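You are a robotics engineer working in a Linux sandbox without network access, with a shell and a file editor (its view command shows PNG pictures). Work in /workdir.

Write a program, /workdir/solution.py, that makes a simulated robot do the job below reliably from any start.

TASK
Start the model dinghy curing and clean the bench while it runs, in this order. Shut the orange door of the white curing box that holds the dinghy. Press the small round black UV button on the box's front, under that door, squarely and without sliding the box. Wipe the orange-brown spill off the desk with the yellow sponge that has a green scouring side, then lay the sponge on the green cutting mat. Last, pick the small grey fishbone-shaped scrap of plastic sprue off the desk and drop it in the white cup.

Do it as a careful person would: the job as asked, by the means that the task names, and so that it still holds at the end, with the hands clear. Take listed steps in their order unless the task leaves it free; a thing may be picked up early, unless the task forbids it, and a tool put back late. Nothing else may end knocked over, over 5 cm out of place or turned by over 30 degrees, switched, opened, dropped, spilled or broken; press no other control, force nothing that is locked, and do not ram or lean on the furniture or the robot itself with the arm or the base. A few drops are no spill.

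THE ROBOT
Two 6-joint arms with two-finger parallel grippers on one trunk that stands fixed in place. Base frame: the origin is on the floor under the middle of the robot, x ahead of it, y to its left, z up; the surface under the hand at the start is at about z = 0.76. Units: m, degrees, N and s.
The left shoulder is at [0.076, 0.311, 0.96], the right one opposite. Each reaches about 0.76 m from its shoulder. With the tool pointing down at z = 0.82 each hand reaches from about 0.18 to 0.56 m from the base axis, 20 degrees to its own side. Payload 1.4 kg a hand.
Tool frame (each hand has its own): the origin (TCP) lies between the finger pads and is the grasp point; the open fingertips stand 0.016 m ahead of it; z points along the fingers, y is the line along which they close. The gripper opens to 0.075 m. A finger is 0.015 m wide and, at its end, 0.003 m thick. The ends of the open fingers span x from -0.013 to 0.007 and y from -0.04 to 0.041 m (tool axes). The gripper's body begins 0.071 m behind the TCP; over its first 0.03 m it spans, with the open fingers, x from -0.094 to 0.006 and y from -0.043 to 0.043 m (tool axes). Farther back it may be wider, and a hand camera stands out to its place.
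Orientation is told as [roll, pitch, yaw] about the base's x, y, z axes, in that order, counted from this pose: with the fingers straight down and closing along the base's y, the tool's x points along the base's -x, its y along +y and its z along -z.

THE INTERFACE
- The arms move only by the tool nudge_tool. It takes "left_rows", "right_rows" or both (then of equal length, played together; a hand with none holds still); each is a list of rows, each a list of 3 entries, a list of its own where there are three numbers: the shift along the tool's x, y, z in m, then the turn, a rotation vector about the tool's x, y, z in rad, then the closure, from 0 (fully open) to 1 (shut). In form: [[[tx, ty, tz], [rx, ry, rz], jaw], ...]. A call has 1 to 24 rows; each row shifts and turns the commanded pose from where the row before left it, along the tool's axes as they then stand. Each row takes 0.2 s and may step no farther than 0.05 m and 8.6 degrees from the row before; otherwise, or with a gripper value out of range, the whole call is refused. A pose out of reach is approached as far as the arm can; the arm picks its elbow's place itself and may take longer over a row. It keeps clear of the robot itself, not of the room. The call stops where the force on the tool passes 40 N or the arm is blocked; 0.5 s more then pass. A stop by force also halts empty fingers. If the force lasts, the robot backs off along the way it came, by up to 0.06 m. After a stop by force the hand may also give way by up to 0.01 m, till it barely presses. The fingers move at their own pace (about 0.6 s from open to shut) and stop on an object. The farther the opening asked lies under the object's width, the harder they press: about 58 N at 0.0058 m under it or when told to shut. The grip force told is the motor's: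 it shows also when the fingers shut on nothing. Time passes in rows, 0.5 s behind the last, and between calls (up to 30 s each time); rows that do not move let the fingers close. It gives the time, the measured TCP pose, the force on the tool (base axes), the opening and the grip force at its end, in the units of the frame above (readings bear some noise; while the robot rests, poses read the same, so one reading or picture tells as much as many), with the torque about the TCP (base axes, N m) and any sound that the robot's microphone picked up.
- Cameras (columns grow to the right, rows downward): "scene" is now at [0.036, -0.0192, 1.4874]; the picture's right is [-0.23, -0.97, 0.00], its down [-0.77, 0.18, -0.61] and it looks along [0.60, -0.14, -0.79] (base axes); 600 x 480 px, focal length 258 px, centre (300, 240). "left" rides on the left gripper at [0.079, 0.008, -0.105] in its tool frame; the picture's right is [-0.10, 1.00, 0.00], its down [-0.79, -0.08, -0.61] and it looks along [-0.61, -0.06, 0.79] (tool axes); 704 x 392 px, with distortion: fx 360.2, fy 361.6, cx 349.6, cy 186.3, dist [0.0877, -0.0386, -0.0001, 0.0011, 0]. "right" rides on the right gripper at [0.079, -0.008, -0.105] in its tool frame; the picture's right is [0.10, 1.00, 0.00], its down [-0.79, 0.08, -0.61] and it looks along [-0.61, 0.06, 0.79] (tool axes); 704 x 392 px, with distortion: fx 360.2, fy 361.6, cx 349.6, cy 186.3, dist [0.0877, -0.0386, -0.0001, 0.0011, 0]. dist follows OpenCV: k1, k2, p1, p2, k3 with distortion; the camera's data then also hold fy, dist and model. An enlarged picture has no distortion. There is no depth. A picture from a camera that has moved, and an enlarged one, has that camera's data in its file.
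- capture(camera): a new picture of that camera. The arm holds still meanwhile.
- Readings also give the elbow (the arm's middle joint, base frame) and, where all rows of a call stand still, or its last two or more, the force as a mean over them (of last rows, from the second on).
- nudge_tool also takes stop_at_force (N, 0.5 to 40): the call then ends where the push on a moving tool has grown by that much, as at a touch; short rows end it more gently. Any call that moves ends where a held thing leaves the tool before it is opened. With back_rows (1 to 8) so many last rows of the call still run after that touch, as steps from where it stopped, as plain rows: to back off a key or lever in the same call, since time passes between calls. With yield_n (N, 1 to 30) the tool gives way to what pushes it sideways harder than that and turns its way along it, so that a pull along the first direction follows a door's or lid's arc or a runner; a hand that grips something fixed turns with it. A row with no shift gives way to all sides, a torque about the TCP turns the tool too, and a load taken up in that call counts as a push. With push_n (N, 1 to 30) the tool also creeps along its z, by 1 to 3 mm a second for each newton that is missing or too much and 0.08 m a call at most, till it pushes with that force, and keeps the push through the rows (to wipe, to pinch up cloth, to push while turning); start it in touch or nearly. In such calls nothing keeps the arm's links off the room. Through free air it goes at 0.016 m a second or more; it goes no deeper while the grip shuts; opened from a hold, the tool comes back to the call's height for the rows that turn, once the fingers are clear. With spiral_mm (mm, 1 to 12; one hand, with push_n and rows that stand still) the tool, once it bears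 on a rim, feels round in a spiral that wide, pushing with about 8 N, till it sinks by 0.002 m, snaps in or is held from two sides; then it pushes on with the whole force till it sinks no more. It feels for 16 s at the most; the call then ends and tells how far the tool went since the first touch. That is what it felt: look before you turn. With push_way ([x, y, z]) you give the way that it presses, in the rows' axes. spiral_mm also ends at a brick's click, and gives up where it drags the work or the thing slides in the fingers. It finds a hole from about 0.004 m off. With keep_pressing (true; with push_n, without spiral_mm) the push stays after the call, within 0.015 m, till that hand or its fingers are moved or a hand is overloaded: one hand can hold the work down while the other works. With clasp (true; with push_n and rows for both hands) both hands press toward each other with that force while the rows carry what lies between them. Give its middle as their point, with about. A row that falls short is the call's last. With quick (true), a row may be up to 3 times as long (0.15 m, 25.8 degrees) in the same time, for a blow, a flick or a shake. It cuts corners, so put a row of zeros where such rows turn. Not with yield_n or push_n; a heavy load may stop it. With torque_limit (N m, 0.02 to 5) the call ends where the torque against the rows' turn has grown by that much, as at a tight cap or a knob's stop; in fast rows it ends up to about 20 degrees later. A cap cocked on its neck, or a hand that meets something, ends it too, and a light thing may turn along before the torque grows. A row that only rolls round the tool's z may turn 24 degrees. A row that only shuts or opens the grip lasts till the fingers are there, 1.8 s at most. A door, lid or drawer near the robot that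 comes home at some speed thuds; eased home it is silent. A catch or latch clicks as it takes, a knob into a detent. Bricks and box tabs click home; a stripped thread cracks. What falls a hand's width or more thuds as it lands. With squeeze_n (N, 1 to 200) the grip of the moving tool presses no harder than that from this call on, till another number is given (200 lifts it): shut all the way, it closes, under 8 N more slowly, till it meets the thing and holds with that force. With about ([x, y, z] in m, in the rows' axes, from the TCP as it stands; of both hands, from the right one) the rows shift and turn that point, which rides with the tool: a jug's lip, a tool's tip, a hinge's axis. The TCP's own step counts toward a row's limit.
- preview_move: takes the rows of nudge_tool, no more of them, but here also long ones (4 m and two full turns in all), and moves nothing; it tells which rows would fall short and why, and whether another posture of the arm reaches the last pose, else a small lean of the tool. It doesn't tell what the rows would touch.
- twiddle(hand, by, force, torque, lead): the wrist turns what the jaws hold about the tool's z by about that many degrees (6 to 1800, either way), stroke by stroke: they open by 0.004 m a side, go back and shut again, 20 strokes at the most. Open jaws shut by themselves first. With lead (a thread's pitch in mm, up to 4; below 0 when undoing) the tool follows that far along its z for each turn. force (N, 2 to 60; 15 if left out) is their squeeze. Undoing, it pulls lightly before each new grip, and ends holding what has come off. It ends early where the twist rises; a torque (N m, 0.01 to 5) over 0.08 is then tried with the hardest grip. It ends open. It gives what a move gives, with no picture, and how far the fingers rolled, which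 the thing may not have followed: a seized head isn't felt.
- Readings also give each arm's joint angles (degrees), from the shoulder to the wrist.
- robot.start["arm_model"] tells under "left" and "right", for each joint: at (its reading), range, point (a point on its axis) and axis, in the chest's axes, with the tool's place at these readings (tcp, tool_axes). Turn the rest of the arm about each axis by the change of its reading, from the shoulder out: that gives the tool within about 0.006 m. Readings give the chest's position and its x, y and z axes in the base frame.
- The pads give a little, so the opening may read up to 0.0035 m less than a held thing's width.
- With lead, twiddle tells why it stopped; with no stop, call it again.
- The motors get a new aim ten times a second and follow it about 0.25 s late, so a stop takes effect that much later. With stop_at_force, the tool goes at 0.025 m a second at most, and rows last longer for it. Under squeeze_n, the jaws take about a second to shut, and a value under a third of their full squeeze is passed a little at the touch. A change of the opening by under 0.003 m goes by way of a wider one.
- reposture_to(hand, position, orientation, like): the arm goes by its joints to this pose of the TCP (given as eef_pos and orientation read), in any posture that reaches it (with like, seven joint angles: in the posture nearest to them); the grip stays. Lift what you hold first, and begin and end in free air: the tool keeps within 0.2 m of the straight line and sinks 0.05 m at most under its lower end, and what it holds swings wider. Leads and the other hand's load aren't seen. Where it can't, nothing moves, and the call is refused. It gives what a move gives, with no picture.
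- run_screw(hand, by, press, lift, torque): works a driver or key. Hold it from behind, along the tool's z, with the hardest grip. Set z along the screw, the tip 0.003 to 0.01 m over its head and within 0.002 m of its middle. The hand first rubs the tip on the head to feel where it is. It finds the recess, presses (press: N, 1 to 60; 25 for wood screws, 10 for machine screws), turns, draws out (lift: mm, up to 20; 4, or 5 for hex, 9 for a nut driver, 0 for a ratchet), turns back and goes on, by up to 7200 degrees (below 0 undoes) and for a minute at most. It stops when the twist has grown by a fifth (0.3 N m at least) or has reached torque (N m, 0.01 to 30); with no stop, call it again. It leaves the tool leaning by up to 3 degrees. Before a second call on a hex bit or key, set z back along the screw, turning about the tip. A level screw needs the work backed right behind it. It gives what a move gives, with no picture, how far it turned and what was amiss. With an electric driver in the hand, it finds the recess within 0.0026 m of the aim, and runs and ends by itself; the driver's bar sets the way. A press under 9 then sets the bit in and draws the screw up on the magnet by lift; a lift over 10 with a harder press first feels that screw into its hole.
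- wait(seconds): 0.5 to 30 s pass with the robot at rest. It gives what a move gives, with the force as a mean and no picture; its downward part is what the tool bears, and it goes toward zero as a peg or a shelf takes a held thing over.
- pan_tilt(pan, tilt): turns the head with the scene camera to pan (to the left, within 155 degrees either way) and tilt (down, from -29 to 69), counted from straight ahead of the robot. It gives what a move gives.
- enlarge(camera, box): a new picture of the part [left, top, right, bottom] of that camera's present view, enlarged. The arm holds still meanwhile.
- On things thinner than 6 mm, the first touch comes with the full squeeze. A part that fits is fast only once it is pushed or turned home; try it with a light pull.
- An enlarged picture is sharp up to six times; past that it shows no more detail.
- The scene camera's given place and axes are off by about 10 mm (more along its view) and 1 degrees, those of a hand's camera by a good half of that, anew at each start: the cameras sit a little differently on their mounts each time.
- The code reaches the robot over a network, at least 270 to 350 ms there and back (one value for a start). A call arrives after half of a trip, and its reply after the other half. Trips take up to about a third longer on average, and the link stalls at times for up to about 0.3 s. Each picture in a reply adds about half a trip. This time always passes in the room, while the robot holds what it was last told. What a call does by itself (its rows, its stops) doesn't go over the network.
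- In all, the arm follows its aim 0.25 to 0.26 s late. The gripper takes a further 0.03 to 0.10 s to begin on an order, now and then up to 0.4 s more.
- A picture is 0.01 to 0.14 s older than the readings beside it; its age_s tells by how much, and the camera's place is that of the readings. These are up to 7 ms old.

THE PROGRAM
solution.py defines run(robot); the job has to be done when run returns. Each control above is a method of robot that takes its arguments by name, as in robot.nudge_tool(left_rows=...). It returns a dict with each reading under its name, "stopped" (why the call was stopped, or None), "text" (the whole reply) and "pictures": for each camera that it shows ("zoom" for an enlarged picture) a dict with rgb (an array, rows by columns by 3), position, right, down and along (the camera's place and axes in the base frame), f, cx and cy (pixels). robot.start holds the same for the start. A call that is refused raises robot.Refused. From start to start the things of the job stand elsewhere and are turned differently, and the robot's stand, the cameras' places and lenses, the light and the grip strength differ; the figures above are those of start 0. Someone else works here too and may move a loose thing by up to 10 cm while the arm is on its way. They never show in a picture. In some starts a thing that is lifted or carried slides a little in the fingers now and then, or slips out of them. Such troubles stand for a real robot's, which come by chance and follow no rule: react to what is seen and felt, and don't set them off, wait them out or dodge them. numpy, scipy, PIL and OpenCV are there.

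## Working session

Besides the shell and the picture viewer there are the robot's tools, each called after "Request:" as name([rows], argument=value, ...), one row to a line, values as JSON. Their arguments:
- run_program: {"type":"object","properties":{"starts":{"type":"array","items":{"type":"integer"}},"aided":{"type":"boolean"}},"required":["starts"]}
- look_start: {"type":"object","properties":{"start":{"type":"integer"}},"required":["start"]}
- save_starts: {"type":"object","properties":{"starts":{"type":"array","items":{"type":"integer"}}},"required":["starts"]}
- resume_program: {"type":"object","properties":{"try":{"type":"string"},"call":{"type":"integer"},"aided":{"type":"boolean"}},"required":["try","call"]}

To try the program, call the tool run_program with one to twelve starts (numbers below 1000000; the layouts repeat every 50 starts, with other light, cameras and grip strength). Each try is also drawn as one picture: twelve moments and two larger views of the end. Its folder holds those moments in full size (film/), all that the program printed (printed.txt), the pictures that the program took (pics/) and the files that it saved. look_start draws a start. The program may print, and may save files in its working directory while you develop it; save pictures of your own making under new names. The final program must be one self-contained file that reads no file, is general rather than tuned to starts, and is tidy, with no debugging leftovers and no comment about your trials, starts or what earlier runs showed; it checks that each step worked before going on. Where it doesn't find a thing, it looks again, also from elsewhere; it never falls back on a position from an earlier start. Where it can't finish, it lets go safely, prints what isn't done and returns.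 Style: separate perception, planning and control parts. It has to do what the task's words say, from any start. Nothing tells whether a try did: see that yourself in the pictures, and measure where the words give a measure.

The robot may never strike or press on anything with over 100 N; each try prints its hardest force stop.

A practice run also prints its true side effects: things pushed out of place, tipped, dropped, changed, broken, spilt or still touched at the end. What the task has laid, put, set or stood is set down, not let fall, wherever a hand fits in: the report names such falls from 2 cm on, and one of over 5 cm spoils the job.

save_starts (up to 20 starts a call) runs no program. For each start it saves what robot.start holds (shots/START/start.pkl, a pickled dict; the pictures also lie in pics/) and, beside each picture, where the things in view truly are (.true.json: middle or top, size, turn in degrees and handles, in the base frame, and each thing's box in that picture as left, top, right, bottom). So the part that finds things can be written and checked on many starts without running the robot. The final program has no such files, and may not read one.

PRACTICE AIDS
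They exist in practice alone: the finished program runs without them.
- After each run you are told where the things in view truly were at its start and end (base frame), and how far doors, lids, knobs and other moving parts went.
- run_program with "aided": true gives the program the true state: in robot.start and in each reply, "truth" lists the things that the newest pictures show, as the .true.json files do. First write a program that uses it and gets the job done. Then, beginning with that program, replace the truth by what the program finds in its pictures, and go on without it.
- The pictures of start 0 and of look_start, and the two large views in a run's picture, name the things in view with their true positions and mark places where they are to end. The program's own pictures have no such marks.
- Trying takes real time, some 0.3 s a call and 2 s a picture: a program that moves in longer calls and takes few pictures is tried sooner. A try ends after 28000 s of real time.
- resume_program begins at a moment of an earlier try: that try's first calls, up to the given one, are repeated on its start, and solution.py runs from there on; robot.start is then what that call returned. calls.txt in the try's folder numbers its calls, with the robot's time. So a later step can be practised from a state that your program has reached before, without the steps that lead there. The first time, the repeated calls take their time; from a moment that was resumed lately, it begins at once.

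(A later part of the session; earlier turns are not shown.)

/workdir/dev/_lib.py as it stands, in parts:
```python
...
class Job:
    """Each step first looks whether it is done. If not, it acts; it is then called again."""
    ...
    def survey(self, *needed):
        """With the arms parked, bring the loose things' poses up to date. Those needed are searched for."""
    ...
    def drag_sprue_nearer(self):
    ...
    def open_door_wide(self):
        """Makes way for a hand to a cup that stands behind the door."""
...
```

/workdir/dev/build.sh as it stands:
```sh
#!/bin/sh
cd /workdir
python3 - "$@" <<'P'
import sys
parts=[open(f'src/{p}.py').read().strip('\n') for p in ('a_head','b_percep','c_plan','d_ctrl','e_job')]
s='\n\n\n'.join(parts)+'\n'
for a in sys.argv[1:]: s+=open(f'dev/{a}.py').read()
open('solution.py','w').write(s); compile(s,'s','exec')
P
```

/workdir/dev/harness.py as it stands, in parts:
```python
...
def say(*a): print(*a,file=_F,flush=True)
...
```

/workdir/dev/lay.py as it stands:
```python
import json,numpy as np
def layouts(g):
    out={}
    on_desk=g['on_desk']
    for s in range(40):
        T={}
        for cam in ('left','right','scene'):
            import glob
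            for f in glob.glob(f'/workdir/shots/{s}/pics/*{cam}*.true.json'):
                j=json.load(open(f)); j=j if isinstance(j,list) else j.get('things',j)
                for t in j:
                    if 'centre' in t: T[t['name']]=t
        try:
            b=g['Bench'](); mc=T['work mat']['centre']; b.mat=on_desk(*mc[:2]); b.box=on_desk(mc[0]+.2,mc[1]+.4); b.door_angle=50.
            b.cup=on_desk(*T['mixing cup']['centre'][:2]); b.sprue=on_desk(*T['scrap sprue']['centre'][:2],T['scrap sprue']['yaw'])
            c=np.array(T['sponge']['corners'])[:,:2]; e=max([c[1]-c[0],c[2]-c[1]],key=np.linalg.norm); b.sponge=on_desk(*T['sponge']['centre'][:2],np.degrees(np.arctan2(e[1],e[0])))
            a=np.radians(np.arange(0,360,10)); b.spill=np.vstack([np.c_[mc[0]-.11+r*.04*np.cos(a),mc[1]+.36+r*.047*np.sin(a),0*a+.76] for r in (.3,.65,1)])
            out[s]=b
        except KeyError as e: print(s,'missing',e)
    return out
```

```bash
cd /workdir; cat src/b_percep.py
```

```text
# =============================================================================
# Perception
# =============================================================================

def camera_pose(picture):
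    return rigid(np.column_stack([picture["right"], picture["down"], picture["along"]]), picture["position"])


def ramp(values, zero, one):
    return np.clip((values - zero) / (one - zero), 0.0, 1.0)


def grid(*axes):
    return np.stack(np.meshgrid(*axes, indexing="ij"), -1)


def pick(image, pixels, outside=0.0):
    """Values of an image at an array of pixels (two axes, then column and row)."""
    return cv2.remap(np.asarray(image, np.float32), np.asarray(pixels, np.float32), None, cv2.INTER_LINEAR,
                     borderMode=cv2.BORDER_CONSTANT, borderValue=outside)


def meet_level(camera, rays, height):
    """Where rays of a camera meet the level plane at that height."""
    way = rays @ camera[:3, :3].T
    return camera[:3, 3] + way * ((height - camera[2, 3]) / np.minimum(way[..., 2:], -1e-3))


def largest_patch(mask):
    count, labels, stats, _ = cv2.connectedComponentsWithStats(mask.astype(np.uint8))
    return labels == 1 + np.argmax(stats[1:, cv2.CC_STAT_AREA]) if count > 1 else mask.astype(bool)


class View:
    """A picture and its camera's pose. Colours are logarithms, counted from the desk's wood."""

    def __init__(self, picture, pose):
        self.pose, self.rgb = pose, np.asarray(picture["rgb"])
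        self.focal = np.array([picture["f"], picture.get("fy", picture["f"])])
        self.centre = np.array([picture["cx"], picture["cy"]]) - 0.5
        self.lens = np.array(picture.get("dist", np.zeros(5)), float)
        red, green, blue = np.moveaxis(np.log(cv2.GaussianBlur(self.rgb.astype(np.float32), (0, 0), 0.6) + 8), -1, 0)
        colours = np.stack([(red + green + blue) / 3, green - red, blue - green])
        desk = grid(np.arange(0.22, 0.75, 0.005), np.arange(-0.5, 0.33, 0.005), [DESK_Z])[:, :, 0]
        seen = np.array([self.sample(channel, desk).ravel() for channel in colours]).T
        seen = seen[(seen[:, 1] < -0.02) & (seen[:, 2] > -0.3) & (seen[:, 0] > 4.3)]
        wood = np.median(seen, axis=0) if len(seen) > 30 else np.array([5.15, -0.13, -0.04])
        self.light, self.green, self.blue = colours - wood[:, None, None].astype(np.float32)

    def seen_from(self, pose):
        other = copy.copy(self)
        other.pose = pose
        return other

    def project(self, points):
        """Pixels (column, row) of points; far outside the picture for those behind the camera."""
        local = (np.asarray(points) - self.pose[:3, 3]) @ self.pose[:3, :3]
        flat = np.clip(local[..., :2] / np.maximum(local[..., 2:], 1e-6), -1.3, 1.3)
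        square = (flat ** 2).sum(-1, keepdims=True)
        return self.centre + self.focal * flat * (1 + square * (self.lens[0] + square * self.lens[1]))

    def rays(self, pixels):
        """Directions of pixels in the camera's own axes."""
        flat = bent = (np.asarray(pixels) - self.centre) / self.focal
        for _ in range(5):
            square = (flat ** 2).sum(-1, keepdims=True)
            flat = bent / (1 + square * (self.lens[0] + square * self.lens[1]))
        return np.concatenate([flat, np.ones_like(flat[..., :1])], -1)

    def sample(self, image, points, outside=0.0):
        return pick(image, self.project(points), outside)


# ---- The mat, and calibration on it -----------------------------------------

def mat_outline(view):
    """Rays to points on the mat's edge, where it borders on bare wood."""
    teal = (view.green > 0.3) & (view.green + 2.8 * view.blue > 0.0) & (view.blue < 0.08)
    teal = cv2.morphologyEx(teal.astype(np.uint8), cv2.MORPH_CLOSE, np.ones((3, 3), np.uint8))
    patch = largest_patch(cv2.morphologyEx(teal, cv2.MORPH_OPEN, np.ones((3, 3), np.uint8)))
    if patch.sum() < 1500:
        raise Trouble("the mat is not to be seen")
    contours, _ = cv2.findContours(patch.astype(np.uint8), cv2.RETR_EXTERNAL, cv2.CHAIN_APPROX_NONE)
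    edge = max(contours, key=len)[:, 0].astype(float)
    along = np.roll(edge, -5, 0) - np.roll(edge, 5, 0)
    outward = np.c_[-along[:, 1], along[:, 0]] / np.maximum(np.linalg.norm(along, axis=1, keepdims=True), 1)
    steps = np.arange(-3.5, 3.6, 0.5)
    across = edge[:, None] + steps[:, None] * outward[:, None]
    red = pick(view.rgb[..., 0], across)
    rise = np.clip(np.diff(red), 0, None) ** 2
    middle = rise @ (steps[1:] - 0.25) / (rise.sum(1) + 1e-6)
    green, blue, light = (pick(image, across, 9.0)[:, -1] for image in (view.green, view.blue, view.light))
    on_wood = (np.abs(green) < 0.15) & (np.abs(blue) < 0.15) & (np.abs(light) < 0.45)
    if on_wood.sum() < 100:
        raise Trouble("the mat's edge is not to be seen")
    return view.rays((edge + middle[:, None] * outward)[on_wood][::3])


def mat_misfit(rays, camera, mat):
    """How far outside the mat's outline each ray passes."""
    local = np.linalg.inv(mat) @ camera
    return np.minimum(*((np.abs(meet_level(local, rays, height)[:, :2]) - MAT_SIZE[:2] / 2).max(1)
                        for height in (0.0, MAT_SIZE[2])))


def fit(misfit, spread):
    """Unknowns, each expected within its spread of zero, that bring most of the misfits (m) to zero."""
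    unknowns = np.zeros(len(spread))
    for tolerance in (0.02, 0.004, 0.001):
        def residuals(change):
            scaled = misfit((unknowns + change) * spread) / tolerance
            return np.r_[np.sign(scaled) * np.sqrt(np.log1p(scaled ** 2)) * 12 / np.sqrt(len(scaled)),
                         unknowns + change]
        unknowns = unknowns + least_squares(residuals, np.zeros(len(spread)), max_nfev=30).x
    return unknowns * spread, np.median(np.abs(misfit(unknowns * spread)))


def rough_mat(view):
    points = meet_level(view.pose, mat_outline(view), DESK_Z)
    (x, y), sides, angle = cv2.minAreaRect(points[:, :2].astype(np.float32))
    return on_desk(x, y, (angle + 90.0 * (sides[0] > sides[1]) + 90.0) % 180.0 - 90.0)


def calibrate_head(view, mat):
    """The camera's true pose within its told one, and the mat's pose."""
    def poses(unknowns):
        return (rigid(rotation("xyz", unknowns[:3]), unknowns[3:6]), mat @ on_desk(*unknowns[6:], z=0.0))

    def misfit(unknowns):
        correction, moved_mat = poses(unknowns)
        return mat_misfit(rays, view.pose @ correction, moved_mat)

    rays = mat_outline(view)
    unknowns, error = fit(misfit, np.array([1.0, 1.0, 1.0, 0.01, 0.01, 0.02, 0.2, 0.2, 20.0]))
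    if error > 0.0015:
        raise Trouble("the green patch is not shaped like the mat")
    return poses(unknowns)


# ---- Things, found by laying probe points of their shape over the picture -----

def placed(points, places):
    """Points of a thing's frame, for each of the places (x, y, z, yaw)."""
    cos, sin = np.cos(np.radians(places[:, 3:])), np.sin(np.radians(places[:, 3:]))
    x, y, z = np.asarray(points).T
    return np.stack([cos * x - sin * y, sin * x + cos * y, z + 0 * cos], -1) + places[:, None, :3]


def spots(around, reach, step):
    """A square grid of points on the desk."""
    offsets = np.arange(-reach, reach + step / 2, step)
    return grid(around[0] + offsets, around[1] + offsets, [DESK_Z])[:, :, 0]


def turned_places(points, yaws):
    return np.c_[np.repeat(points, len(yaws), 0), np.tile(yaws, len(points))]


def facing_away(places, eye):
    """The places, each turned so that its x points away from the eye."""
    return np.c_[places[:, :3], np.degrees(np.arctan2(places[:, 1] - eye[1], places[:, 0] - eye[0]))]


def best_place(view, score, places, step, turn_step, near=False):
    """The pose that scores best, and its score: first among the places, then on ever finer grids.

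    From near by a thing's size tells its distance, so its height is left free.
    """
    if not len(places):
        return None, -np.inf
    scores = np.concatenate([score(places[first:first + 2000]) for first in range(0, len(places), 2000)])
    place = places[np.argmax(scores)]
    sight = (place[:3] - view.pose[:3, 3]) / np.linalg.norm(place[:3] - view.pose[:3, 3])
    axes = [view.pose[:3, 0], np.cross(sight, view.pose[:3, 0]), 3 * sight] if near else np.eye(3)[:2]
    axes = [[*(step * axis), 0.0] for axis in axes] + [[0.0, 0.0, 0.0, turn_step]] * (turn_step > 0)
    counts = grid(*[np.arange(-2, 3)] * len(axes)).reshape(-1, len(axes))
    moves = counts[np.argsort(np.abs(counts).sum(1))] @ axes
    for scale in (1.0, 1.0, 0.5, 0.5, 0.25, 0.12):
        scores = score(place + scale * moves)
        place = place + scale * moves[np.argmax(scores)]
    return on_desk(place[0], place[1], place[3], place[2]), scores.max()


def contrast(view, image, inside, outside, places):
    """By how much the image is brighter at each inside probe than at its outside partner."""
    return np.nan_to_num(view.sample(image, placed(inside, places), np.nan)
                         - view.sample(image, placed(outside, places), np.nan))


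def rectangle_probes(half, margin):
    """Points along the sides of a rectangle that is grown by margin; the corners are left out."""
    along = np.linspace(-0.75, 0.75, 7)
    return np.array([point for sign in (-1, 1) for part in along
                     for point in ([sign * (half[0] + margin), part * half[1], 0.0],
                                   [part * half[0], sign * (half[1] + margin), 0.0])])


def find_sponge(view, around, reach, near=False):
    """The sponge, by the outline of its green side."""
    green = ramp(view.green, 0.15, 0.4) * ramp(view.green + 2.8 * view.blue, 0.05, -0.1)
    margins, top = (0.0008, 0.002, 0.005), SPONGE_SIZE[2] * UP
    inside, outside = (np.vstack([rectangle_probes(SPONGE_SIZE / 2, sign * margin) + top for margin in margins])
                       for sign in (-1, 1))

    def greenness(points, places):
        return np.minimum(*(view.sample(green, placed(points - drop * UP, places), np.nan)
                            for drop in (0.0, SCOURER_THICKNESS)))

    def score(places):
        return np.nan_to_num(greenness(inside, places) - greenness(outside, places)).mean(1)

    points = spots(around, reach, 0.005)
    points = points[view.sample(green, points + top) > 0.5]
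    pose, value = best_place(view, score, turned_places(points, np.arange(-90, 90, 10)), 0.002, 4.0, near)
    return pose if value > 0.45 else None


def find_sprue(view, around, reach, near=False):
    """The sprue: a spine and three ribs that are bluer than the wood on both their sides."""
    cool = np.clip(view.green + view.blue, -0.1, 0.3)
    spine = [(x, 0.0, 0.002) for x in (-0.027, -0.016, -0.011, -0.006, 0.006, 0.01, 0.014, 0.027)]
    ribs = [(x, y, 0.002) for x in (-0.021, 0.0, 0.021) for y in (-0.011, -0.006, 0.006, 0.011)]
    bones = np.array(spine + ribs)
    aside = np.array([(0.0, 0.004, 0.0)] * len(spine) + [(0.004, 0.0, 0.0)] * len(ribs))

    def score(places):
        on, left, right = (view.sample(cool, placed(bones + side * aside, places)) for side in (0, -1, 1))
        ridge = on - np.maximum(left, right)
        return (np.minimum(ridge, 0.06) + 0.3 * ridge).mean(1)

    points = spots(around, reach, 0.0015)
    level = view.sample(cool, points + 0.002 * UP)
    wood = (np.abs(view.green) < 0.2) & (view.light > (-1.5 if near else -0.6))
    bare = cv2.blur(view.sample(wood, points), (21, 21)) > 0.7
    stands_out = np.where(bare, cv2.blur(level, (3, 3)) - cv2.blur(level, (13, 13)), -1.0)
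    points = points.reshape(-1, 3)[np.argsort(-stands_out.ravel())[:1200]]
    pose, value = best_place(view, score, turned_places(points, np.arange(-90, 90, 5)), 0.001, 2.0, near)
    return pose if value > 0.05 else None


def cup_probes(elevation):
    """The cup as seen along +x from above: its outline and its rim, each as points with outward normals."""
    sight = np.array([np.cos(elevation), 0.0, -np.sin(elevation)])

    def arc(radius, height, first, last, count):
        out = np.array([direction(angle) for angle in np.linspace(first, last, count)])
        normals = np.cross(sight, np.cross(UP, out))
        return np.stack([radius * out + height * UP, normals / np.linalg.norm(normals, axis=1, keepdims=True)])

    walls = [arc(CUP_FOOT_RADIUS + part * (CUP_RADIUS - CUP_FOOT_RADIUS), part * CUP_HEIGHT, -90, 90, 2)
             for part in np.linspace(0.05, 0.85, 7)]
    outline = [arc(CUP_RADIUS, CUP_HEIGHT, -75, 75, 9), arc(CUP_FOOT_RADIUS, 0.0, 120, 240, 5), *walls]
    return np.concatenate(outline, 1), arc(CUP_RADIUS - 0.0007, CUP_HEIGHT, 0, 345, 24)


def find_cup(view, around, reach):
    """The cup from well above: an even grey shape whose rim is a bright ring."""
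    eye = view.pose[:3, 3]
    grey = ramp(view.green, -0.06, 0.03) * ramp(view.green + view.blue, 0.34, 0.24) * ramp(view.light, -1.4, -1.0)
    tone = np.where(view.green + view.blue < 0.3, view.green, -0.1)
    points = spots(around, reach, 0.002)
    points = points[cv2.blur(view.sample(grey, points + 0.045 * UP), (11, 11)) > 0.6]
    if not len(points):
        return None
    sight = np.median(points, axis=0) + 0.04 * UP - eye
    (edge, outward), (rim, rim_outward) = cup_probes(np.arctan2(-sight[2], np.hypot(*sight[:2])))
    body = np.array([(0.0, y, z) for y in (-0.018, 0.0, 0.018) for z in (0.012, 0.03, 0.048)])

    def score(places):
        places = facing_away(places, eye)
        shade = np.abs(contrast(view, view.light, edge - 0.001 * outward, edge + 0.001 * outward, places))
        tint = contrast(view, tone, edge - 0.002 * outward, edge + 0.002 * outward, places)
        shine = contrast(view, view.light, rim, rim - 0.002 * rim_outward, places)
        parts = [np.clip(part, -1, 1).mean(1) for part in (shade / 0.15, tint / 0.07, shine / 0.12)]
        return np.mean(parts, axis=0) * view.sample(grey, placed(body, places)).mean(1)

    pose, value = best_place(view, score, turned_places(points, [0.0]), 0.0015, 0.0)
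    return pose if value > 0.5 else None


def edge_field(view):
    """For each pixel: cosine and sine of twice the direction of its edge's slope, and how distinct that edge is."""
    slopes = np.array([cv2.Sobel(image, -1, 1, 0) + 1j * cv2.Sobel(image, -1, 0, 1)
                       for image in (view.light, 1.5 * view.green)]) / 8
    squares, energy = (slopes ** 2).sum(0), (np.abs(slopes) ** 2).sum(0)
    edges = cv2.GaussianBlur(np.dstack([squares.real, squares.imag, energy]), (0, 0), 0.8)
    return cv2.GaussianBlur(edges / (edges[..., 2:] + 0.02 ** 2), (0, 0), 0.7)


def trace_cup(view, around, reach):
    """The cup from near by, before any background: edges must run along both sides, the rim and the foot."""
    def on_wall(angles, heights):
        return np.array([(CUP_FOOT_RADIUS + height * (CUP_RADIUS - CUP_FOOT_RADIUS)) * direction(angle)
                         + height * CUP_HEIGHT * UP for height in heights for angle in angles])

    sides = [on_wall([angle], np.linspace(0.05, 0.95, 9)) for angle in (90, -90)]
    arcs = [on_wall(middle + np.linspace(-half, half, 9), [height])
            for middle, half, height in ((0, 80, 1.0), (180, 80, 1.0), (180, 70, 0.0))]
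    lines, front = np.vstack(sides + arcs), on_wall((155, 180, 205), (0.2, 0.4, 0.6))
    edges = edge_field(view)

    def score(places):
        places = facing_away(places, view.pose[:3, 3])
        pixels = view.project(placed(lines, places)).reshape(len(places), 5, 9, 2)
        across = np.exp(2j * np.angle(np.diff(pixels, axis=2) @ [1j, -1]))
        seen = pick(edges, ((pixels[:, :, 1:] + pixels[:, :, :-1]) / 2).reshape(len(places), -1, 2))
        seen = seen.reshape(len(places), 5, 8, 3)
        support = (seen[..., 0] * across.real + seen[..., 1] * across.imag).mean(2)
        roughness = view.sample(edges[..., 2], placed(front, places)).mean(1)
        return support @ [0.13, 0.13, 0.12, 0.13, 0.09] + 0.4 * support[:, :4].min(1) - 0.2 * roughness

    points = spots(around, reach, 0.002).reshape(-1, 1, 3) + np.arange(-0.012, 0.019, 0.002)[:, None] * UP
    pose, value = best_place(view, score, turned_places(points.reshape(-1, 3), [0.0]), 0.001, 0.0, near=True)
    return pose if value > 0.38 else None


def sprue_is_in_cup(view, cup):
    """Whether a thin shape that is bluer than the cup shows in its mouth."""
    mouth = cup[:3, 3] + CUP_HEIGHT * UP
    toward_eye = (view.pose[:3, 3] - mouth) * [1, 1, 0]
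    points = spots(mouth, CUP_RADIUS + 0.005, 0.0005) + (mouth[2] - DESK_Z) * UP
    inside = np.linalg.norm(points - mouth - 0.002 * toward_eye / np.linalg.norm(toward_eye), axis=-1) < 0.0245
    cool = cv2.GaussianBlur(view.sample(view.green + view.blue, points), (0, 0), 1.0)
    cool = np.where(inside, cool, np.maximum(cool, np.median(cool[inside])))
    thin = cv2.morphologyEx(cool, cv2.MORPH_TOPHAT, cv2.getStructuringElement(cv2.MORPH_ELLIPSE, (15, 15)))
    return np.percentile(thin[inside], 99.0) > 0.052


def button_probes(radius):
    return np.array([BUTTON + [0.0, radius * x, radius * y] for x, y, _ in map(direction, np.arange(0, 360, 15))])


def darkness(view, inside, outside, places):
    return np.clip(contrast(view, -view.light, inside, outside, places) / 0.6, -1.0, 1.0).mean(1)


def find_box(view, around, reach):
    """The curing box, by its white roof with the dark gap under it, its display and its button."""
    white = ramp(view.green, 0.0, 0.04) * ramp(view.green, 0.26, 0.2) * ramp(view.light, -0.3, -0.1)
    roof = grid([0.01, 0.04], np.linspace(-0.085, 0.085, 5), [BOX_SIZE[2]]).reshape(-1, 3)
    eaves = grid([0.0], np.linspace(-0.085, 0.085, 12), [BOX_SIZE[2] - 0.005]).reshape(-1, 3)

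    def button(margin):
        return button_probes(BUTTON_RADIUS + margin)[::2] + [0.002, 0.0, 0.0]

    def display(margin):
        return DISPLAY + rectangle_probes(DISPLAY_HALF, margin)[:, [2, 0, 1]]

    def score(places):
        total = 0.0
        for margin in (0.001, 0.003):
            total += (darkness(view, button(-margin), button(margin), places)
                      + darkness(view, display(-margin), display(margin), places)
                      + darkness(view, eaves - margin * UP, eaves + margin * UP, places)) / 6
        return total * view.sample(white, placed(roof, places)).mean(1)

    points = spots(around, reach, 0.003)
    points = points[cv2.blur(view.sample(white, points + [0.025, 0.0, BOX_SIZE[2]]), (41, 9)) > 0.7]
    pose, value = best_place(view, score, turned_places(points, np.arange(-12, 13, 4)), 0.002, 2.0)
    return pose if value > 0.25 else None


def find_door_angle(view, box):
    """How far the orange door stands open, by its free edge and its upper and lower edges."""
    orange = ramp(view.green, -0.2, -0.45)
    half = np.array([DOOR_WIDTH, BOX_SIZE[2] - DOOR_BOTTOM]) / 2
    angles = np.arange(-3.0, 112.0, 0.25)
    hinge = apply(box, HINGE)
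    places = np.c_[np.tile(hinge, (len(angles), 1)), yaw_of(box) - angles]
    scores = 0.0
    for margin in (0.002, 0.005, 0.012):
        inside, outside = (rectangle_probes(half, sign * margin)[:, [2, 0, 1]] + [0, -half[0], DOOR_BOTTOM + half[1]]
                           for sign in (-1, 1))
        scores += contrast(view, orange, inside, outside, places).mean(1) / 3
    return angles[np.argmax(scores)] if scores.max() > 0.25 else None


def find_fingertips(views):
    """Pixels of the two open fingertips: the tops of the shapes that stay dark in all the views."""
    brightest = np.max([view.light + 0.8 * np.clip(np.abs(view.green - 0.1) - 0.1, 0.0, 1.0) for view in views], 0)
    tips, first_row = [], 90
    for left, right in ((190, 340), (370, 520)):
        window = np.exp(brightest[first_row:230, left:right])
        level = (np.percentile(window[70:], 10) + np.percentile(window[:40], 30)) / 2
        finger = largest_patch(cv2.morphologyEx((window < level).astype(np.uint8), cv2.MORPH_OPEN, np.ones((3, 3))))
        end = np.argmax(finger.any(1)) + 6
        columns = np.nonzero(finger[:end])[1]
        tips.append((left + columns.mean(), first_row + end - 0.5 - len(columns) / 8.0))
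    return np.array(tips)


def calibrate_mount(views, mount, opening):
    """The hand camera's true pose on the tool, from where it sees the fingertips; None if they don't fit."""
    tips = np.array([[0.0055, side * (opening / 2 + 0.002), 0.0148] for side in (-1, 1)])
    rays = views[0].rays(find_fingertips(views)) @ mount[:3, :3].T
    rays /= np.linalg.norm(rays, axis=1, keepdims=True)
    across = np.eye(3) - rays[:, :, None] * rays[:, None]
    place = np.linalg.lstsq(across.reshape(-1, 3), (across @ tips[..., None]).ravel(), rcond=None)[0]
    error = np.linalg.norm(across @ (tips - place)[..., None])
    if error > 0.002 or np.linalg.norm(place - mount[:3, 3]) > 0.03:
        return None
    return rigid(mount[:3, :3], place)


def calibrate_arm(side, sights, mount, mat):
    """The arm's true kinematics, from sights of the mat: pairs of joint angles and outline rays."""
    def misfit(unknowns):
        arm = Arm(side, unknowns[:6], unknowns[6:])
        return np.concatenate([mat_misfit(rays, arm.pose(joints) @ mount, mat) for joints, rays in sights])

    unknowns, error = fit(misfit, np.array([1.0, 0.7, 0.7, 3.0, 3.0, 3.0, 0.012, 0.012, 0.012]))
    return Arm(side, unknowns[:6], unknowns[6:]) if error < 0.002 else None


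def find_button(view, box):
    """The box's pose as it appears from near by: by the dark button, and then by the white ring on it."""
    def dark(places):
        return darkness(view, button_probes(0.005), button_probes(0.012), places)

    def ring(places):
        on, inside, outside = (view.sample(view.light, placed(button_probes(RING_RADIUS + grown), places))
                               for grown in (0.0, -0.001, 0.001))
        return np.clip((on - (inside + outside) / 2) / 0.6, -0.5, 1.0).mean(1)

    def across(pose, reach, step):
        offsets = np.arange(-reach, reach + step / 2, step)
        return apply(pose, grid([0.0], offsets, offsets).reshape(-1, 3))

    places = across(box, 0.04, 0.001)
    scores = dark(turned_places(places, [yaw_of(box)]))
    rough = rigid(box[:3, :3], places[np.argmax(scores)])
    sight = apply(rough, BUTTON) - view.pose[:3, 3]
    points = across(rough, 0.005, 0.0005) + np.linspace(-0.2, 0.2, 11)[:, None, None] * sight
    pose, value = best_place(view, ring, turned_places(points.reshape(-1, 3), [yaw_of(box)]), 0.0006, 0.0, near=True)
    return pose if scores.max() > 0.6 and value > 0.3 else None


def read_display(view, box):
    """The pattern on the box's display, scaled so that the product of two like ones sums to 1."""
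    steps = np.linspace(-0.85, 0.85, 40)
    pattern = view.sample(view.light, apply(box, DISPLAY + grid([0.0], *np.outer(DISPLAY_HALF, steps))[0]))
    pattern = cv2.GaussianBlur(pattern, (0, 0), 1.0) - pattern.mean()
    return pattern / np.linalg.norm(pattern)


def is_wet(view, points):
    """Where on a grid of points the desk is brown with spill."""
    brown = (view.green > -0.45) & (view.green < 0.3 * view.blue + 0.12) & (view.light > -0.8)
    return view.sample(-view.blue * brown, points) > 0.2


def find_spill(view, around, reach):
    """Points on and closely round the largest brown patch of the desk."""
    points = spots(around, reach, SPILL_GRID)
    patch = largest_patch(cv2.morphologyEx(is_wet(view, points).astype(np.uint8), cv2.MORPH_OPEN, np.ones((5, 5))))
    if patch.sum() * SPILL_GRID ** 2 < 0.001:
        return None
    return points[cv2.dilate(patch.astype(np.uint8), np.ones((7, 7))) > 0]
```

```bash
cd /workdir; cat dev/harness.py dev/full.py; cat dev/sum.sh; export OMP_NUM_THREADS=1 OPENBLAS_NUM_THREADS=1; python3 dev/fake.py 'range(40)' 0 0; python3 dev/fake.py 'range(1000,1100)' 1 0
```

```text
# ---- dev harness
import pickle as _pk, re as _re
np.set_printoptions(precision=4,suppress=True,linewidth=200)
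_F=open('log.txt','w')
def say(*a): print(*a,file=_F,flush=True)
LOG=[]; TRUTH={}; VERB=[False]; NOW=[0.0]
class Spy:
    def __init__(s,robot): s._r=robot; s.start=robot.start; s.Refused=robot.Refused; s.n=0; s._t(robot.start)
    def _t(s,r):
        for t in r.get('truth',[]) or []:
            if 'centre' in t: TRUTH[t['name']]=t
        NOW[0]=r.get('time_s',NOW[0])
    def __getattr__(s,k):
        f=getattr(s._r,k)
        def w(**a):
            r=f(**a); s._t(r); s.n+=1
            if k in ('nudge_tool','reposture_to'):
                extra=[l for l in r['text'].split('\n') if not l.startswith(('left_','right_','chest','head ','time_s')) and 'joints allow' not in l and l.strip()]
                if extra or r['stopped']: say('  [%d t%.1f]'%(s.n,NOW[0]),r['stopped'] or '',extra)
            return r
        return w
_send0=Hand._send
def _send(h,rows,**o):
    try: _send0(h,rows,**o)
    except Trouble: show(h,'   %d STOP'%h.robot.n); raise
def _shown(name):
    f=getattr(Hand,name)
    def w(h,*a,**k):
        n=h.robot.n
        try: return f(h,*a,**k)
        finally:
            if VERB[0] and h.robot.n>n: show(h,'   %d %s'%(h.robot.n,name[:3]))
    setattr(Hand,name,w)
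for _n in ('follow','settle','open_to','shut','renew_command'): _shown(_n)
Hand._send=_send
def show(h,tag=''):
    r=h.reply; n=h.name
    say(tag,n[0],'t%.1f'%r['time_s'],'pos',(h.pose[:3,3]*1e3).round(1),'err',((h.pose-h.goal)[:3,3]*1e3).round(1),'F',r[n+'_force'],'gap',h.opening,r[n+'_grasp_force'])
_init0=View.__init__
def _init(v,picture,pose): _init0(v,picture,pose); v.picture=picture
View.__init__=_init
def keep(view,tag,**k):
    pic=dict(view.picture); pic['rgb']=cv2.imencode('.jpg',pic['rgb'],[1,96,cv2.IMWRITE_JPEG_SAMPLING_FACTOR,cv2.IMWRITE_JPEG_SAMPLING_FACTOR_444])[1]
    LOG.append(dict(tag=tag,pic=pic,pose=view.pose,T=dict(TRUTH),t=NOW[0],**k))
_best0=best_place; SC=[0]
def best_place(*a,**k):
    r=_best0(*a,**k); SC[0]=r[1]; return r
def _wrap(name):
    f=globals()[name]
    def w(view,*a,**k):
        SC[0]=np.nan; r=f(view,*a,**k); keep(view,name,args=a,kw=k,result=r)
        txt=r if not isinstance(r,np.ndarray) else ('%s %.0f'%((r[:3,3]*1e3).round(1),yaw_of(r)) if r.shape==(4,4) else len(r))
        say(' #%d t%.0f %s%s'%(len(LOG)-1,NOW[0],name[5:],'*' if k.get('near') or name=='trace_cup' else ''),txt,'%.2f'%SC[0] if SC[0]==SC[0] else '')
        return r
    globals()[name]=w
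    if name[5:] in FINDERS: FINDERS[name[5:]]=w
for _n in [n for n in list(globals()) if n.startswith(('find_','trace_')) and n!='find_fingertips']: _wrap(_n)
NEAR_FINDERS.update(cup=trace_cup,sponge=partial(find_sponge,near=True),sprue=partial(find_sprue,near=True))
def save(job=None):
    _pk.dump(LOG,open('log.pkl','wb'))
VERB[0]=True
_run0=run
def _step(name):
    f=getattr(Job,name)
    def w(j,*a,**k):
        say('==',name,'t%.0f'%NOW[0], 'call',j.head.robot.n)
        try: return f(j,*a,**k)
        except Exception as e:
            say('!! Trouble',name,e)
            if not isinstance(e,Trouble): import traceback; say(traceback.format_exc())
            raise
    setattr(Job,name,w)
for _n in ('get_ready','shut_door','press_button','put_cup_back','wipe_and_lay_sponge','drop_sprue','move_cup','let_go','aim_at_cup','release_sponge','open_door_wide','drag_sprue_nearer'): _step(_n)
_wet0=is_wet
def is_wet(view,points):
    r=_wet0(view,points)
    if len(points)==1: keep(view,'wet'); say(' #%d wet'%(len(LOG)-1),r.sum())
    return r
_rd0=read_display; _D=[]
def read_display(view,box):
    r=_rd0(view,box); _D.append(r); keep(view,'display'); say(' #%d display %.2f'%(len(LOG)-1,(r*_D[0]).sum())); return r
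_sic0=sprue_is_in_cup
def sprue_is_in_cup(view,cup):
    r=_sic0(view,cup); keep(view,'incup',cup=cup); say(' #%d incup'%(len(LOG)-1),r); return r
_open0=Hand.open_to
def _open(h,o):
    sp=h.taken_at is not None and h.opening<0.029 and len(h.load)==3
    if sp: keep(h.look(),'drop'); keep(JOB[0].head.close_up(JOB[0].bench.cup[:3,3]+0.06*UP,0.06),'drop')
    _open0(h,o)
Hand.open_to=_open
JOB=[]; _ji=Job.__init__
def _jinit(j,r): _ji(j,r); JOB.append(j)
Job.__init__=_jinit
def run(robot):
    try:
        _run0(Spy(robot)); j=JOB[0]; j.bench.cup is None or keep(j.head.close_up(j.bench.cup[:3,3]+0.04*UP,0.06),'end',cup=j.bench.cup)
    finally: save()
#!/bin/sh
# compact log summary of a run batch
for d in /workdir/runs/$1_start*; do
python3 - $d <<'P'
import sys,re
d=sys.argv[1]; out=[]
ab={'get_ready':'RDY','shut_door':'DOOR','press_button':'BTN','put_cup_back':'back','wipe_and_lay_sponge':'WIPE','drop_sprue':'SPR','move_cup':'mv','let_go':'LETGO','aim_at_cup':'','release_sponge':'rel'}
for l in open(d+'/log.txt'):
    w=l.split()
    if not w: continue
    if w[0]=='==': out.append(ab.get(w[1],w[1]))
    elif w[0]=='!!' and w[2] not in('move_cup','aim_at_cup'): out.append('<<'+' '.join(w[3:])+'>>')
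    elif w[0].startswith('[') : out.append('{'+re.sub(r"[\[\]']|heard: ",'',' '.join(w[2:]))[:70]+'}')
    elif w[0][0]=='#' and w[1]=='wet': out.append('w'+w[2])
    elif w[0][0]=='#' and w[1]=='incup': out.append('in'+w[2][0])
    elif w[0][0]=='#' and len(w)>2 and w[2]=='door_angle': out.append(w[3].rstrip('0').rstrip('.'))
print(d.split('start')[1],' '.join(x for x in out if x))
P
done
40 of 40 time [230. 272.] cpu [2. 7.]
1019 ok box [0.65 0.17] cup [-177. -214.] ['moved:cup[-163 -121]'] {'cup': -9} {}
1049 ok box [0.65 0.17] cup [ -55. -241.] [] {} {'there is no way to carry the sponge': 1}
1056 ok box [0.65 0.12] cup [-94. -91.] ['moved:cup[-183  -98]'] {} {'the cup is not where it was': 1, 'there is no way to carry the sponge': 1}
1059 FAIL box [0.65 0.17] cup [-50. -78.] ['moved:cup[-41   2]', 'wide'] {} {'the cup is not where it was': 1, 'there is no room to move the cup': 2, 'Not done: put the cup back': 1}
1062 ok box [0.6  0.17] cup [-130. -101.] ['moved:cup[-201  -93]'] {'cup': -5} {'the cup is not where it was': 1}
99 of 100 time [216. 280.] cpu [2. 7.]
```

```bash
cd /workdir; cat > dev/forced.py <<'E'

_FORCE={'door':1,'sprue':1}
_cc0=Job.cup_is_clear_of_box
def _cc(j):
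    if _FORCE['door']:
        _FORCE['door']=0; j.survey('cup'); j.open_door_wide(); return False
    return _cc0(j)
Job.cup_is_clear_of_box=_cc
_ds0=Job.drop_sprue
def _ds(j):
    if _FORCE['sprue']:
        _FORCE['sprue']=0; j.survey('sprue','cup')
        try: j.drag_sprue_nearer()
        except DeadEnd as e: say('no drag',e)
        return False
    return _ds0(j)
Job.drop_sprue=_ds
E
dev/build.sh harness full forced
```

```text
(no output)
```

Request:
run_program(starts=[152,154,156,157,159,162])

```text
start 152: the program ran to its end; ended at 347 s after 172 calls; force stops 0; side effects: none; picture: runs/029_start152/film.png
truly, at the start (base frame, m): curing box door middle [0.566, 0.204, 0.881], turned to 50.0 degrees (shut 0.0, open 110.0); sponge middle [0.418, -0.001, 0.776]; scrap sprue middle [0.302, 0.269, 0.762], turned 111.0 degrees; mixing cup middle [0.503, 0.111, 0.79], turned -35.0 degrees; work mat middle [0.45, -0.23, 0.761], turned -90.0 degrees
truly, at the end (base frame, m): curing box door middle [0.646, 0.166, 0.881], turned to 0.0 degrees (shut 0.0, open 110.0); curing box start button middle [0.648, 0.105, 0.787], slid to -0.0 (shut 0.0, open 0.002); sponge middle [0.406, -0.151, 0.779]; work mat top [0.45, -0.23, 0.763], turned -90.0 degrees; scrap sprue middle [0.503, 0.109, 0.788], turned 157.0 degrees; mixing cup middle [0.501, 0.109, 0.79], turned -39.0 degrees; spare rudder middle [0.4, -0.83, 0.762], turned -90.0 degrees; work mat middle [0.45, -0.23, 0.761], turned -90.0 degrees
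truly, parts that move: curing box door turns from 0 (shut) to 110 (open) degrees: 50 at the start, -0 to 86.5 on the way, 0 at the end; curing box start button slides from 0 (shut) to 2 (open) mm: -0 at the start, -0 to 1.5 on the way, -0 at the end; parts scale tare button slides from 0 (shut) to 2 (open) mm: -0 at the start, -0 to -0 on the way, -0 at the end; charger start button slides from 0 (shut) to 2 (open) mm: -0 at the start, -0 to -0 on the way, -0 at the end
Trouble: the sprue is not where it was
All done.

start 154: the program ran to its end; ended at 293 s after 145 calls; force stops 0; side effects: none; picture: runs/029_start154/film.png
truly, at the start (base frame, m): curing box door middle [0.566, 0.204, 0.881], turned to 50.0 degrees (shut 0.0, open 110.0); curing box start button middle [0.648, 0.105, 0.787], slid to -0.0 (shut 0.0, open 0.002); sponge middle [0.288, -0.04, 0.776]; work mat top [0.45, -0.23, 0.763], turned -90.0 degrees; scrap sprue middle [0.504, 0.249, 0.762], turned -47.0 degrees; mixing cup middle [0.604, -0.121, 0.79], turned -142.0 degrees; work mat middle [0.45, -0.23, 0.761], turned -90.0 degrees
truly, at the end (base frame, m): curing box door middle [0.645, 0.166, 0.881], turned to 0.0 degrees (shut 0.0, open 110.0); sponge middle [0.42, -0.151, 0.779]; work mat top [0.45, -0.23, 0.763], turned -90.0 degrees; scrap sprue middle [0.605, -0.123, 0.788], turned -73.0 degrees; mixing cup middle [0.604, -0.121, 0.79], turned -142.0 degrees; spare rudder middle [0.4, -0.83, 0.762], turned -90.0 degrees
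truly, parts that move: curing box door turns from 0 (shut) to 110 (open) degrees: 50 at the start, -0 to 88.8 on the way, 0 at the end; curing box start button slides from 0 (shut) to 2 (open) mm: -0 at the start, -0 to 1.2 on the way, -0 at the end; parts scale tare button slides from 0 (shut) to 2 (open) mm: -0 at the start, -0 to -0 on the way, -0 at the end; charger start button slides from 0 (shut) to 2 (open) mm: -0 at the start, -0 to -0 on the way, -0 at the end
All done.

start 156: the program ran to its end; ended at 353 s after 182 calls; force stops 0; side effects: none; picture: runs/029_start156/film.png
truly, at the start (base frame, m): curing box door middle [0.566, 0.204, 0.881], turned to 50.0 degrees (shut 0.0, open 110.0); curing box start button middle [0.648, 0.105, 0.787], slid to -0.0 (shut 0.0, open 0.002); sponge middle [0.425, -0.016, 0.776]; work mat top [0.45, -0.23, 0.763], turned -90.0 degrees; scrap sprue middle [0.326, 0.258, 0.762], turned -132.0 degrees; mixing cup middle [0.602, 0.041, 0.79], turned 104.0 degrees; work mat middle [0.45, -0.23, 0.761], turned -90.0 degrees
truly, at the end (base frame, m): curing box door middle [0.646, 0.166, 0.881], turned to 0.0 degrees (shut 0.0, open 110.0); curing box start button middle [0.648, 0.105, 0.787], slid to -0.0 (shut 0.0, open 0.002); sponge middle [0.413, -0.154, 0.779]; work mat top [0.45, -0.23, 0.763], turned -90.0 degrees; scrap sprue middle [0.603, 0.005, 0.794], turned 130.0 degrees; mixing cup middle [0.607, 0.014, 0.79], turned 105.0 degrees; spare rudder middle [0.4, -0.83, 0.762], turned -90.0 degrees
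truly, parts that move: curing box door turns from 0 (shut) to 110 (open) degrees: 50 at the start, -0 to 88.4 on the way, 0 at the end; curing box start button slides from 0 (shut) to 2 (open) mm: -0 at the start, -0 to 1.5 on the way, -0 at the end; parts scale tare button slides from 0 (shut) to 2 (open) mm: -0 at the start, -0 to -0 on the way, -0 at the end; charger start button slides from 0 (shut) to 2 (open) mm: -0 at the start, -0 to -0 on the way, -0 at the end
Trouble: the sprue is not where it was
All done.

start 157: the program ran to its end; ended at 291 s after 150 calls; force stops 0; side effects: none; picture: runs/029_start157/film.png
truly, at the start (base frame, m): curing box door middle [0.516, 0.154, 0.881], turned to 50.0 degrees (shut 0.0, open 110.0); sponge middle [0.306, -0.069, 0.776]; work mat top [0.4, -0.28, 0.763], turned -90.0 degrees; scrap sprue middle [0.384, 0.079, 0.762], turned -81.0 degrees; mixing cup middle [0.555, -0.099, 0.79], turned 106.0 degrees; work mat middle [0.4, -0.28, 0.761], turned -90.0 degrees
truly, at the end (base frame, m): curing box door middle [0.596, 0.116, 0.881], turned to 0.0 degrees (shut 0.0, open 110.0); curing box start button middle [0.598, 0.055, 0.787], slid to -0.0 (shut 0.0, open 0.002); sponge middle [0.403, -0.277, 0.779]; work mat top [0.4, -0.28, 0.763], turned -90.0 degrees; scrap sprue middle [0.546, -0.092, 0.793], turned 138.0 degrees; mixing cup middle [0.556, -0.099, 0.79], turned 107.0 degrees; work mat middle [0.4, -0.28, 0.761], turned -90.0 degrees
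truly, parts that move: curing box door turns from 0 (shut) to 110 (open) degrees: 50 at the start, -0 to 89.6 on the way, 0 at the end; curing box start button slides from 0 (shut) to 2 (open) mm: -0 at the start, -0 to 1.5 on the way, -0 at the end; parts scale tare button slides from 0 (shut) to 2 (open) mm: -0 at the start, -0 to -0 on the way, -0 at the end; charger start button slides from 0 (shut) to 2 (open) mm: -0 at the start, -0 to -0 on the way, -0 at the end
All done.

start 159: the program ran to its end; ended at 353 s after 179 calls; force stops 0; side effects: none; picture: runs/029_start159/film.png
truly, at the start (base frame, m): curing box door middle [0.566, 0.204, 0.881], turned to 50.0 degrees (shut 0.0, open 110.0); curing box start button middle [0.648, 0.105, 0.787], slid to -0.0 (shut 0.0, open 0.002); sponge middle [0.318, -0.027, 0.776]; work mat top [0.45, -0.23, 0.763], turned -90.0 degrees; scrap sprue middle [0.432, 0.237, 0.762], turned 114.0 degrees; mixing cup middle [0.458, 0.029, 0.79], turned 5.0 degrees; work mat middle [0.45, -0.23, 0.761], turned -90.0 degrees
truly, at the end (base frame, m): curing box door middle [0.646, 0.166, 0.881], turned to 0.0 degrees (shut 0.0, open 110.0); curing box start button middle [0.648, 0.105, 0.787], slid to -0.0 (shut 0.0, open 0.002); sponge middle [0.451, -0.227, 0.779]; work mat top [0.45, -0.23, 0.763], turned -90.0 degrees; scrap sprue middle [0.46, 0.025, 0.788], turned 136.0 degrees; mixing cup middle [0.459, 0.027, 0.79], turned 5.0 degrees; spare rudder middle [0.4, -0.83, 0.762], turned -90.0 degrees; work mat middle [0.45, -0.23, 0.761], turned -90.0 degrees
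truly, parts that move: curing box door turns from 0 (shut) to 110 (open) degrees: 50 at the start, -0 to 88.6 on the way, 0 at the end; curing box start button slides from 0 (shut) to 2 (open) mm: -0 at the start, -0 to 1.5 on the way, -0 at the end; parts scale tare button slides from 0 (shut) to 2 (open) mm: -0 at the start, -0 to -0 on the way, -0 at the end; charger start button slides from 0 (shut) to 2 (open) mm: -0 at the start, -0 to -0 on the way, -0 at the end
All done.

start 162: the program ran to its end; ended at 279 s after 148 calls; force stops 0; side effects: none; picture: runs/029_start162/film.png
truly, at the start (base frame, m): curing box door middle [0.516, 0.204, 0.881], turned to 50.0 degrees (shut 0.0, open 110.0); sponge middle [0.316, -0.017, 0.776]; work mat top [0.4, -0.23, 0.763], turned -90.0 degrees; scrap sprue middle [0.425, 0.202, 0.762], turned -11.0 degrees; mixing cup middle [0.577, -0.092, 0.79], turned -87.0 degrees; work mat middle [0.4, -0.23, 0.761], turned -90.0 degrees
truly, at the end (base frame, m): curing box door middle [0.596, 0.166, 0.881], turned to 0.0 degrees (shut 0.0, open 110.0); sponge middle [0.363, -0.153, 0.779]; work mat top [0.4, -0.23, 0.763], turned -90.0 degrees; scrap sprue middle [0.58, -0.094, 0.788], turned -38.0 degrees; mixing cup middle [0.578, -0.092, 0.79], turned -85.0 degrees; spare rudder middle [0.35, -0.83, 0.762], turned -90.0 degrees; work mat middle [0.4, -0.23, 0.761], turned -90.0 degrees
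truly, parts that move: curing box door turns from 0 (shut) to 110 (open) degrees: 50 at the start, -0 to 88.8 on the way, 0 at the end; curing box start button slides from 0 (shut) to 2 (open) mm: -0 at the start, -0 to 1.5 on the way, -0 at the end; parts scale tare button slides from 0 (shut) to 2 (open) mm: -0 at the start, -0 to -0 on the way, -0 at the end; charger start button slides from 0 (shut) to 2 (open) mm: -0 at the start, -0 to -0 on the way, -0 at the end
All done.
```

```bash
cd /workdir; dev/sum.sh 029 | cut -c1-420; grep -n "drag_sprue" -A16 runs/029_start154/log.txt | cut -c1-200 | head -40
```

```text
152 RDY 50 w584 DOOR 50.25 open_door_wide DOOR 87.75 mv DOOR 87.75 9.5 3.5 1 1 DOOR 1 BTN {click} BTN back mv back WIPE w0 rel WIPE w0 drag_sprue_nearer <<the sprue is not where it was>> LETGO SPR SPR inT back LETGO
154 RDY 50 w551 DOOR 50 open_door_wide DOOR 90 12.5 2.75 0.25 DOOR 0.25 BTN {click} BTN back WIPE w0 rel WIPE w0 drag_sprue_nearer SPR SPR inT back LETGO
156 RDY 49.75 w547 DOOR 49.75 open_door_wide DOOR 89.5 mv DOOR 89.5 10.25 3.5 1 0.5 0.5 DOOR 0.25 BTN {click} BTN back WIPE w0 rel WIPE w0 drag_sprue_nearer SPR <<the sprue is not where it was>> LETGO SPR SPR inT back LETGO
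157 RDY 49.75 w586 DOOR 49.75 open_door_wide DOOR 90.5 13.75 3.25 0.5 0.5 DOOR 0.5 BTN {click} BTN back WIPE w0 rel WIPE w0 drag_sprue_nearer SPR SPR inT back LETGO
159 RDY 49.75 w549 DOOR 49.75 open_door_wide DOOR 89.75 mv DOOR 89.75 10.25 3.25 1 1 DOOR 1 BTN {click} BTN back mv back WIPE w0 rel WIPE w0 drag_sprue_nearer SPR SPR inT back LETGO
162 RDY 50 w594 DOOR 50 open_door_wide DOOR 89.75 11.25 3.5 0.5 0.5 DOOR 0.25 BTN {click} BTN back WIPE w0 rel WIPE w0 drag_sprue_nearer SPR SPR inT back LETGO
111:== drag_sprue_nearer t202 call 98
112-   99 ope l t207.1 pos [ 238.9  540.2 1013.5] err [ 3.4 -1.7  0.3] F [2.0, 1.8, 0.7] gap 0.0444 0.0
113-   100 fol l t210.9 pos [487.7 246.2 843.7] err [-4.6 -5.1  0.9] F [-6.6, 1.2, 0.7] gap 0.0444 0.1
114- #41 t211 cup [ 616.  -120.6  760. ] 0 0.91
115- #42 t211 sprue* [520.8 253.1 751.6] -47 0.10
116-   103 fol l t213.9 pos [508.1 248.7 810. ] err [-3.  -4.4  3.2] F [-6.5, -0.6, -0.2] gap 0.0444 0.0
117- #43 t214 sprue* [520.  254.7 751.9] -47 0.11
118-   105 ope l t218.5 pos [511.8 250.3 809.2] err [ 0.7 -2.8  2.4] F [-2.3, 0.6, 0.5] gap 0.0 27.3
119-   106 fol l t220.2 pos [521.  251.5 782.1] err [-0.1 -3.2  3.8] F [-5.2, 1.0, 1.0] gap 0.0 27.4
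120-   108 set l t222.4 pos [522.3 255.8 777.7] err [ 1.2  1.  -0.7] F [4.4, -0.8, -0.1] gap 0.0 27.5
121-   110 fol l t229.2 pos [468.2 262.4 773.7] err [26.3 -3.4 10.3] F [5.1, -0.7, 4.1] gap 0.0 27.2
122-   111 ope l t230.5 pos [467.9 262.5 773.5] err [26.  -3.3 10.2] F [4.5, -1.4, 5.1] gap 0.0 27.7
123-   112 fol l t233.3 pos [451.3 263.2 844.2] err [-0.4 -0.1 -7.1] F [0.2, -0.8, -2.0] gap 0.0 27.7
124-== drop_sprue t233 call 112
125-   113 fol l t236.5 pos [ 237.6  540.6 1009.3] err [ 2.1 -1.3 -4. ] F [0.9, -0.1, -2.4] gap 0.0 26.7
126- #44 t236 cup [ 615.5 -120.4  760. ] 0 0.86
127- #45 t236 sponge [ 433.2 -149.9  760. ] -40 0.78
```

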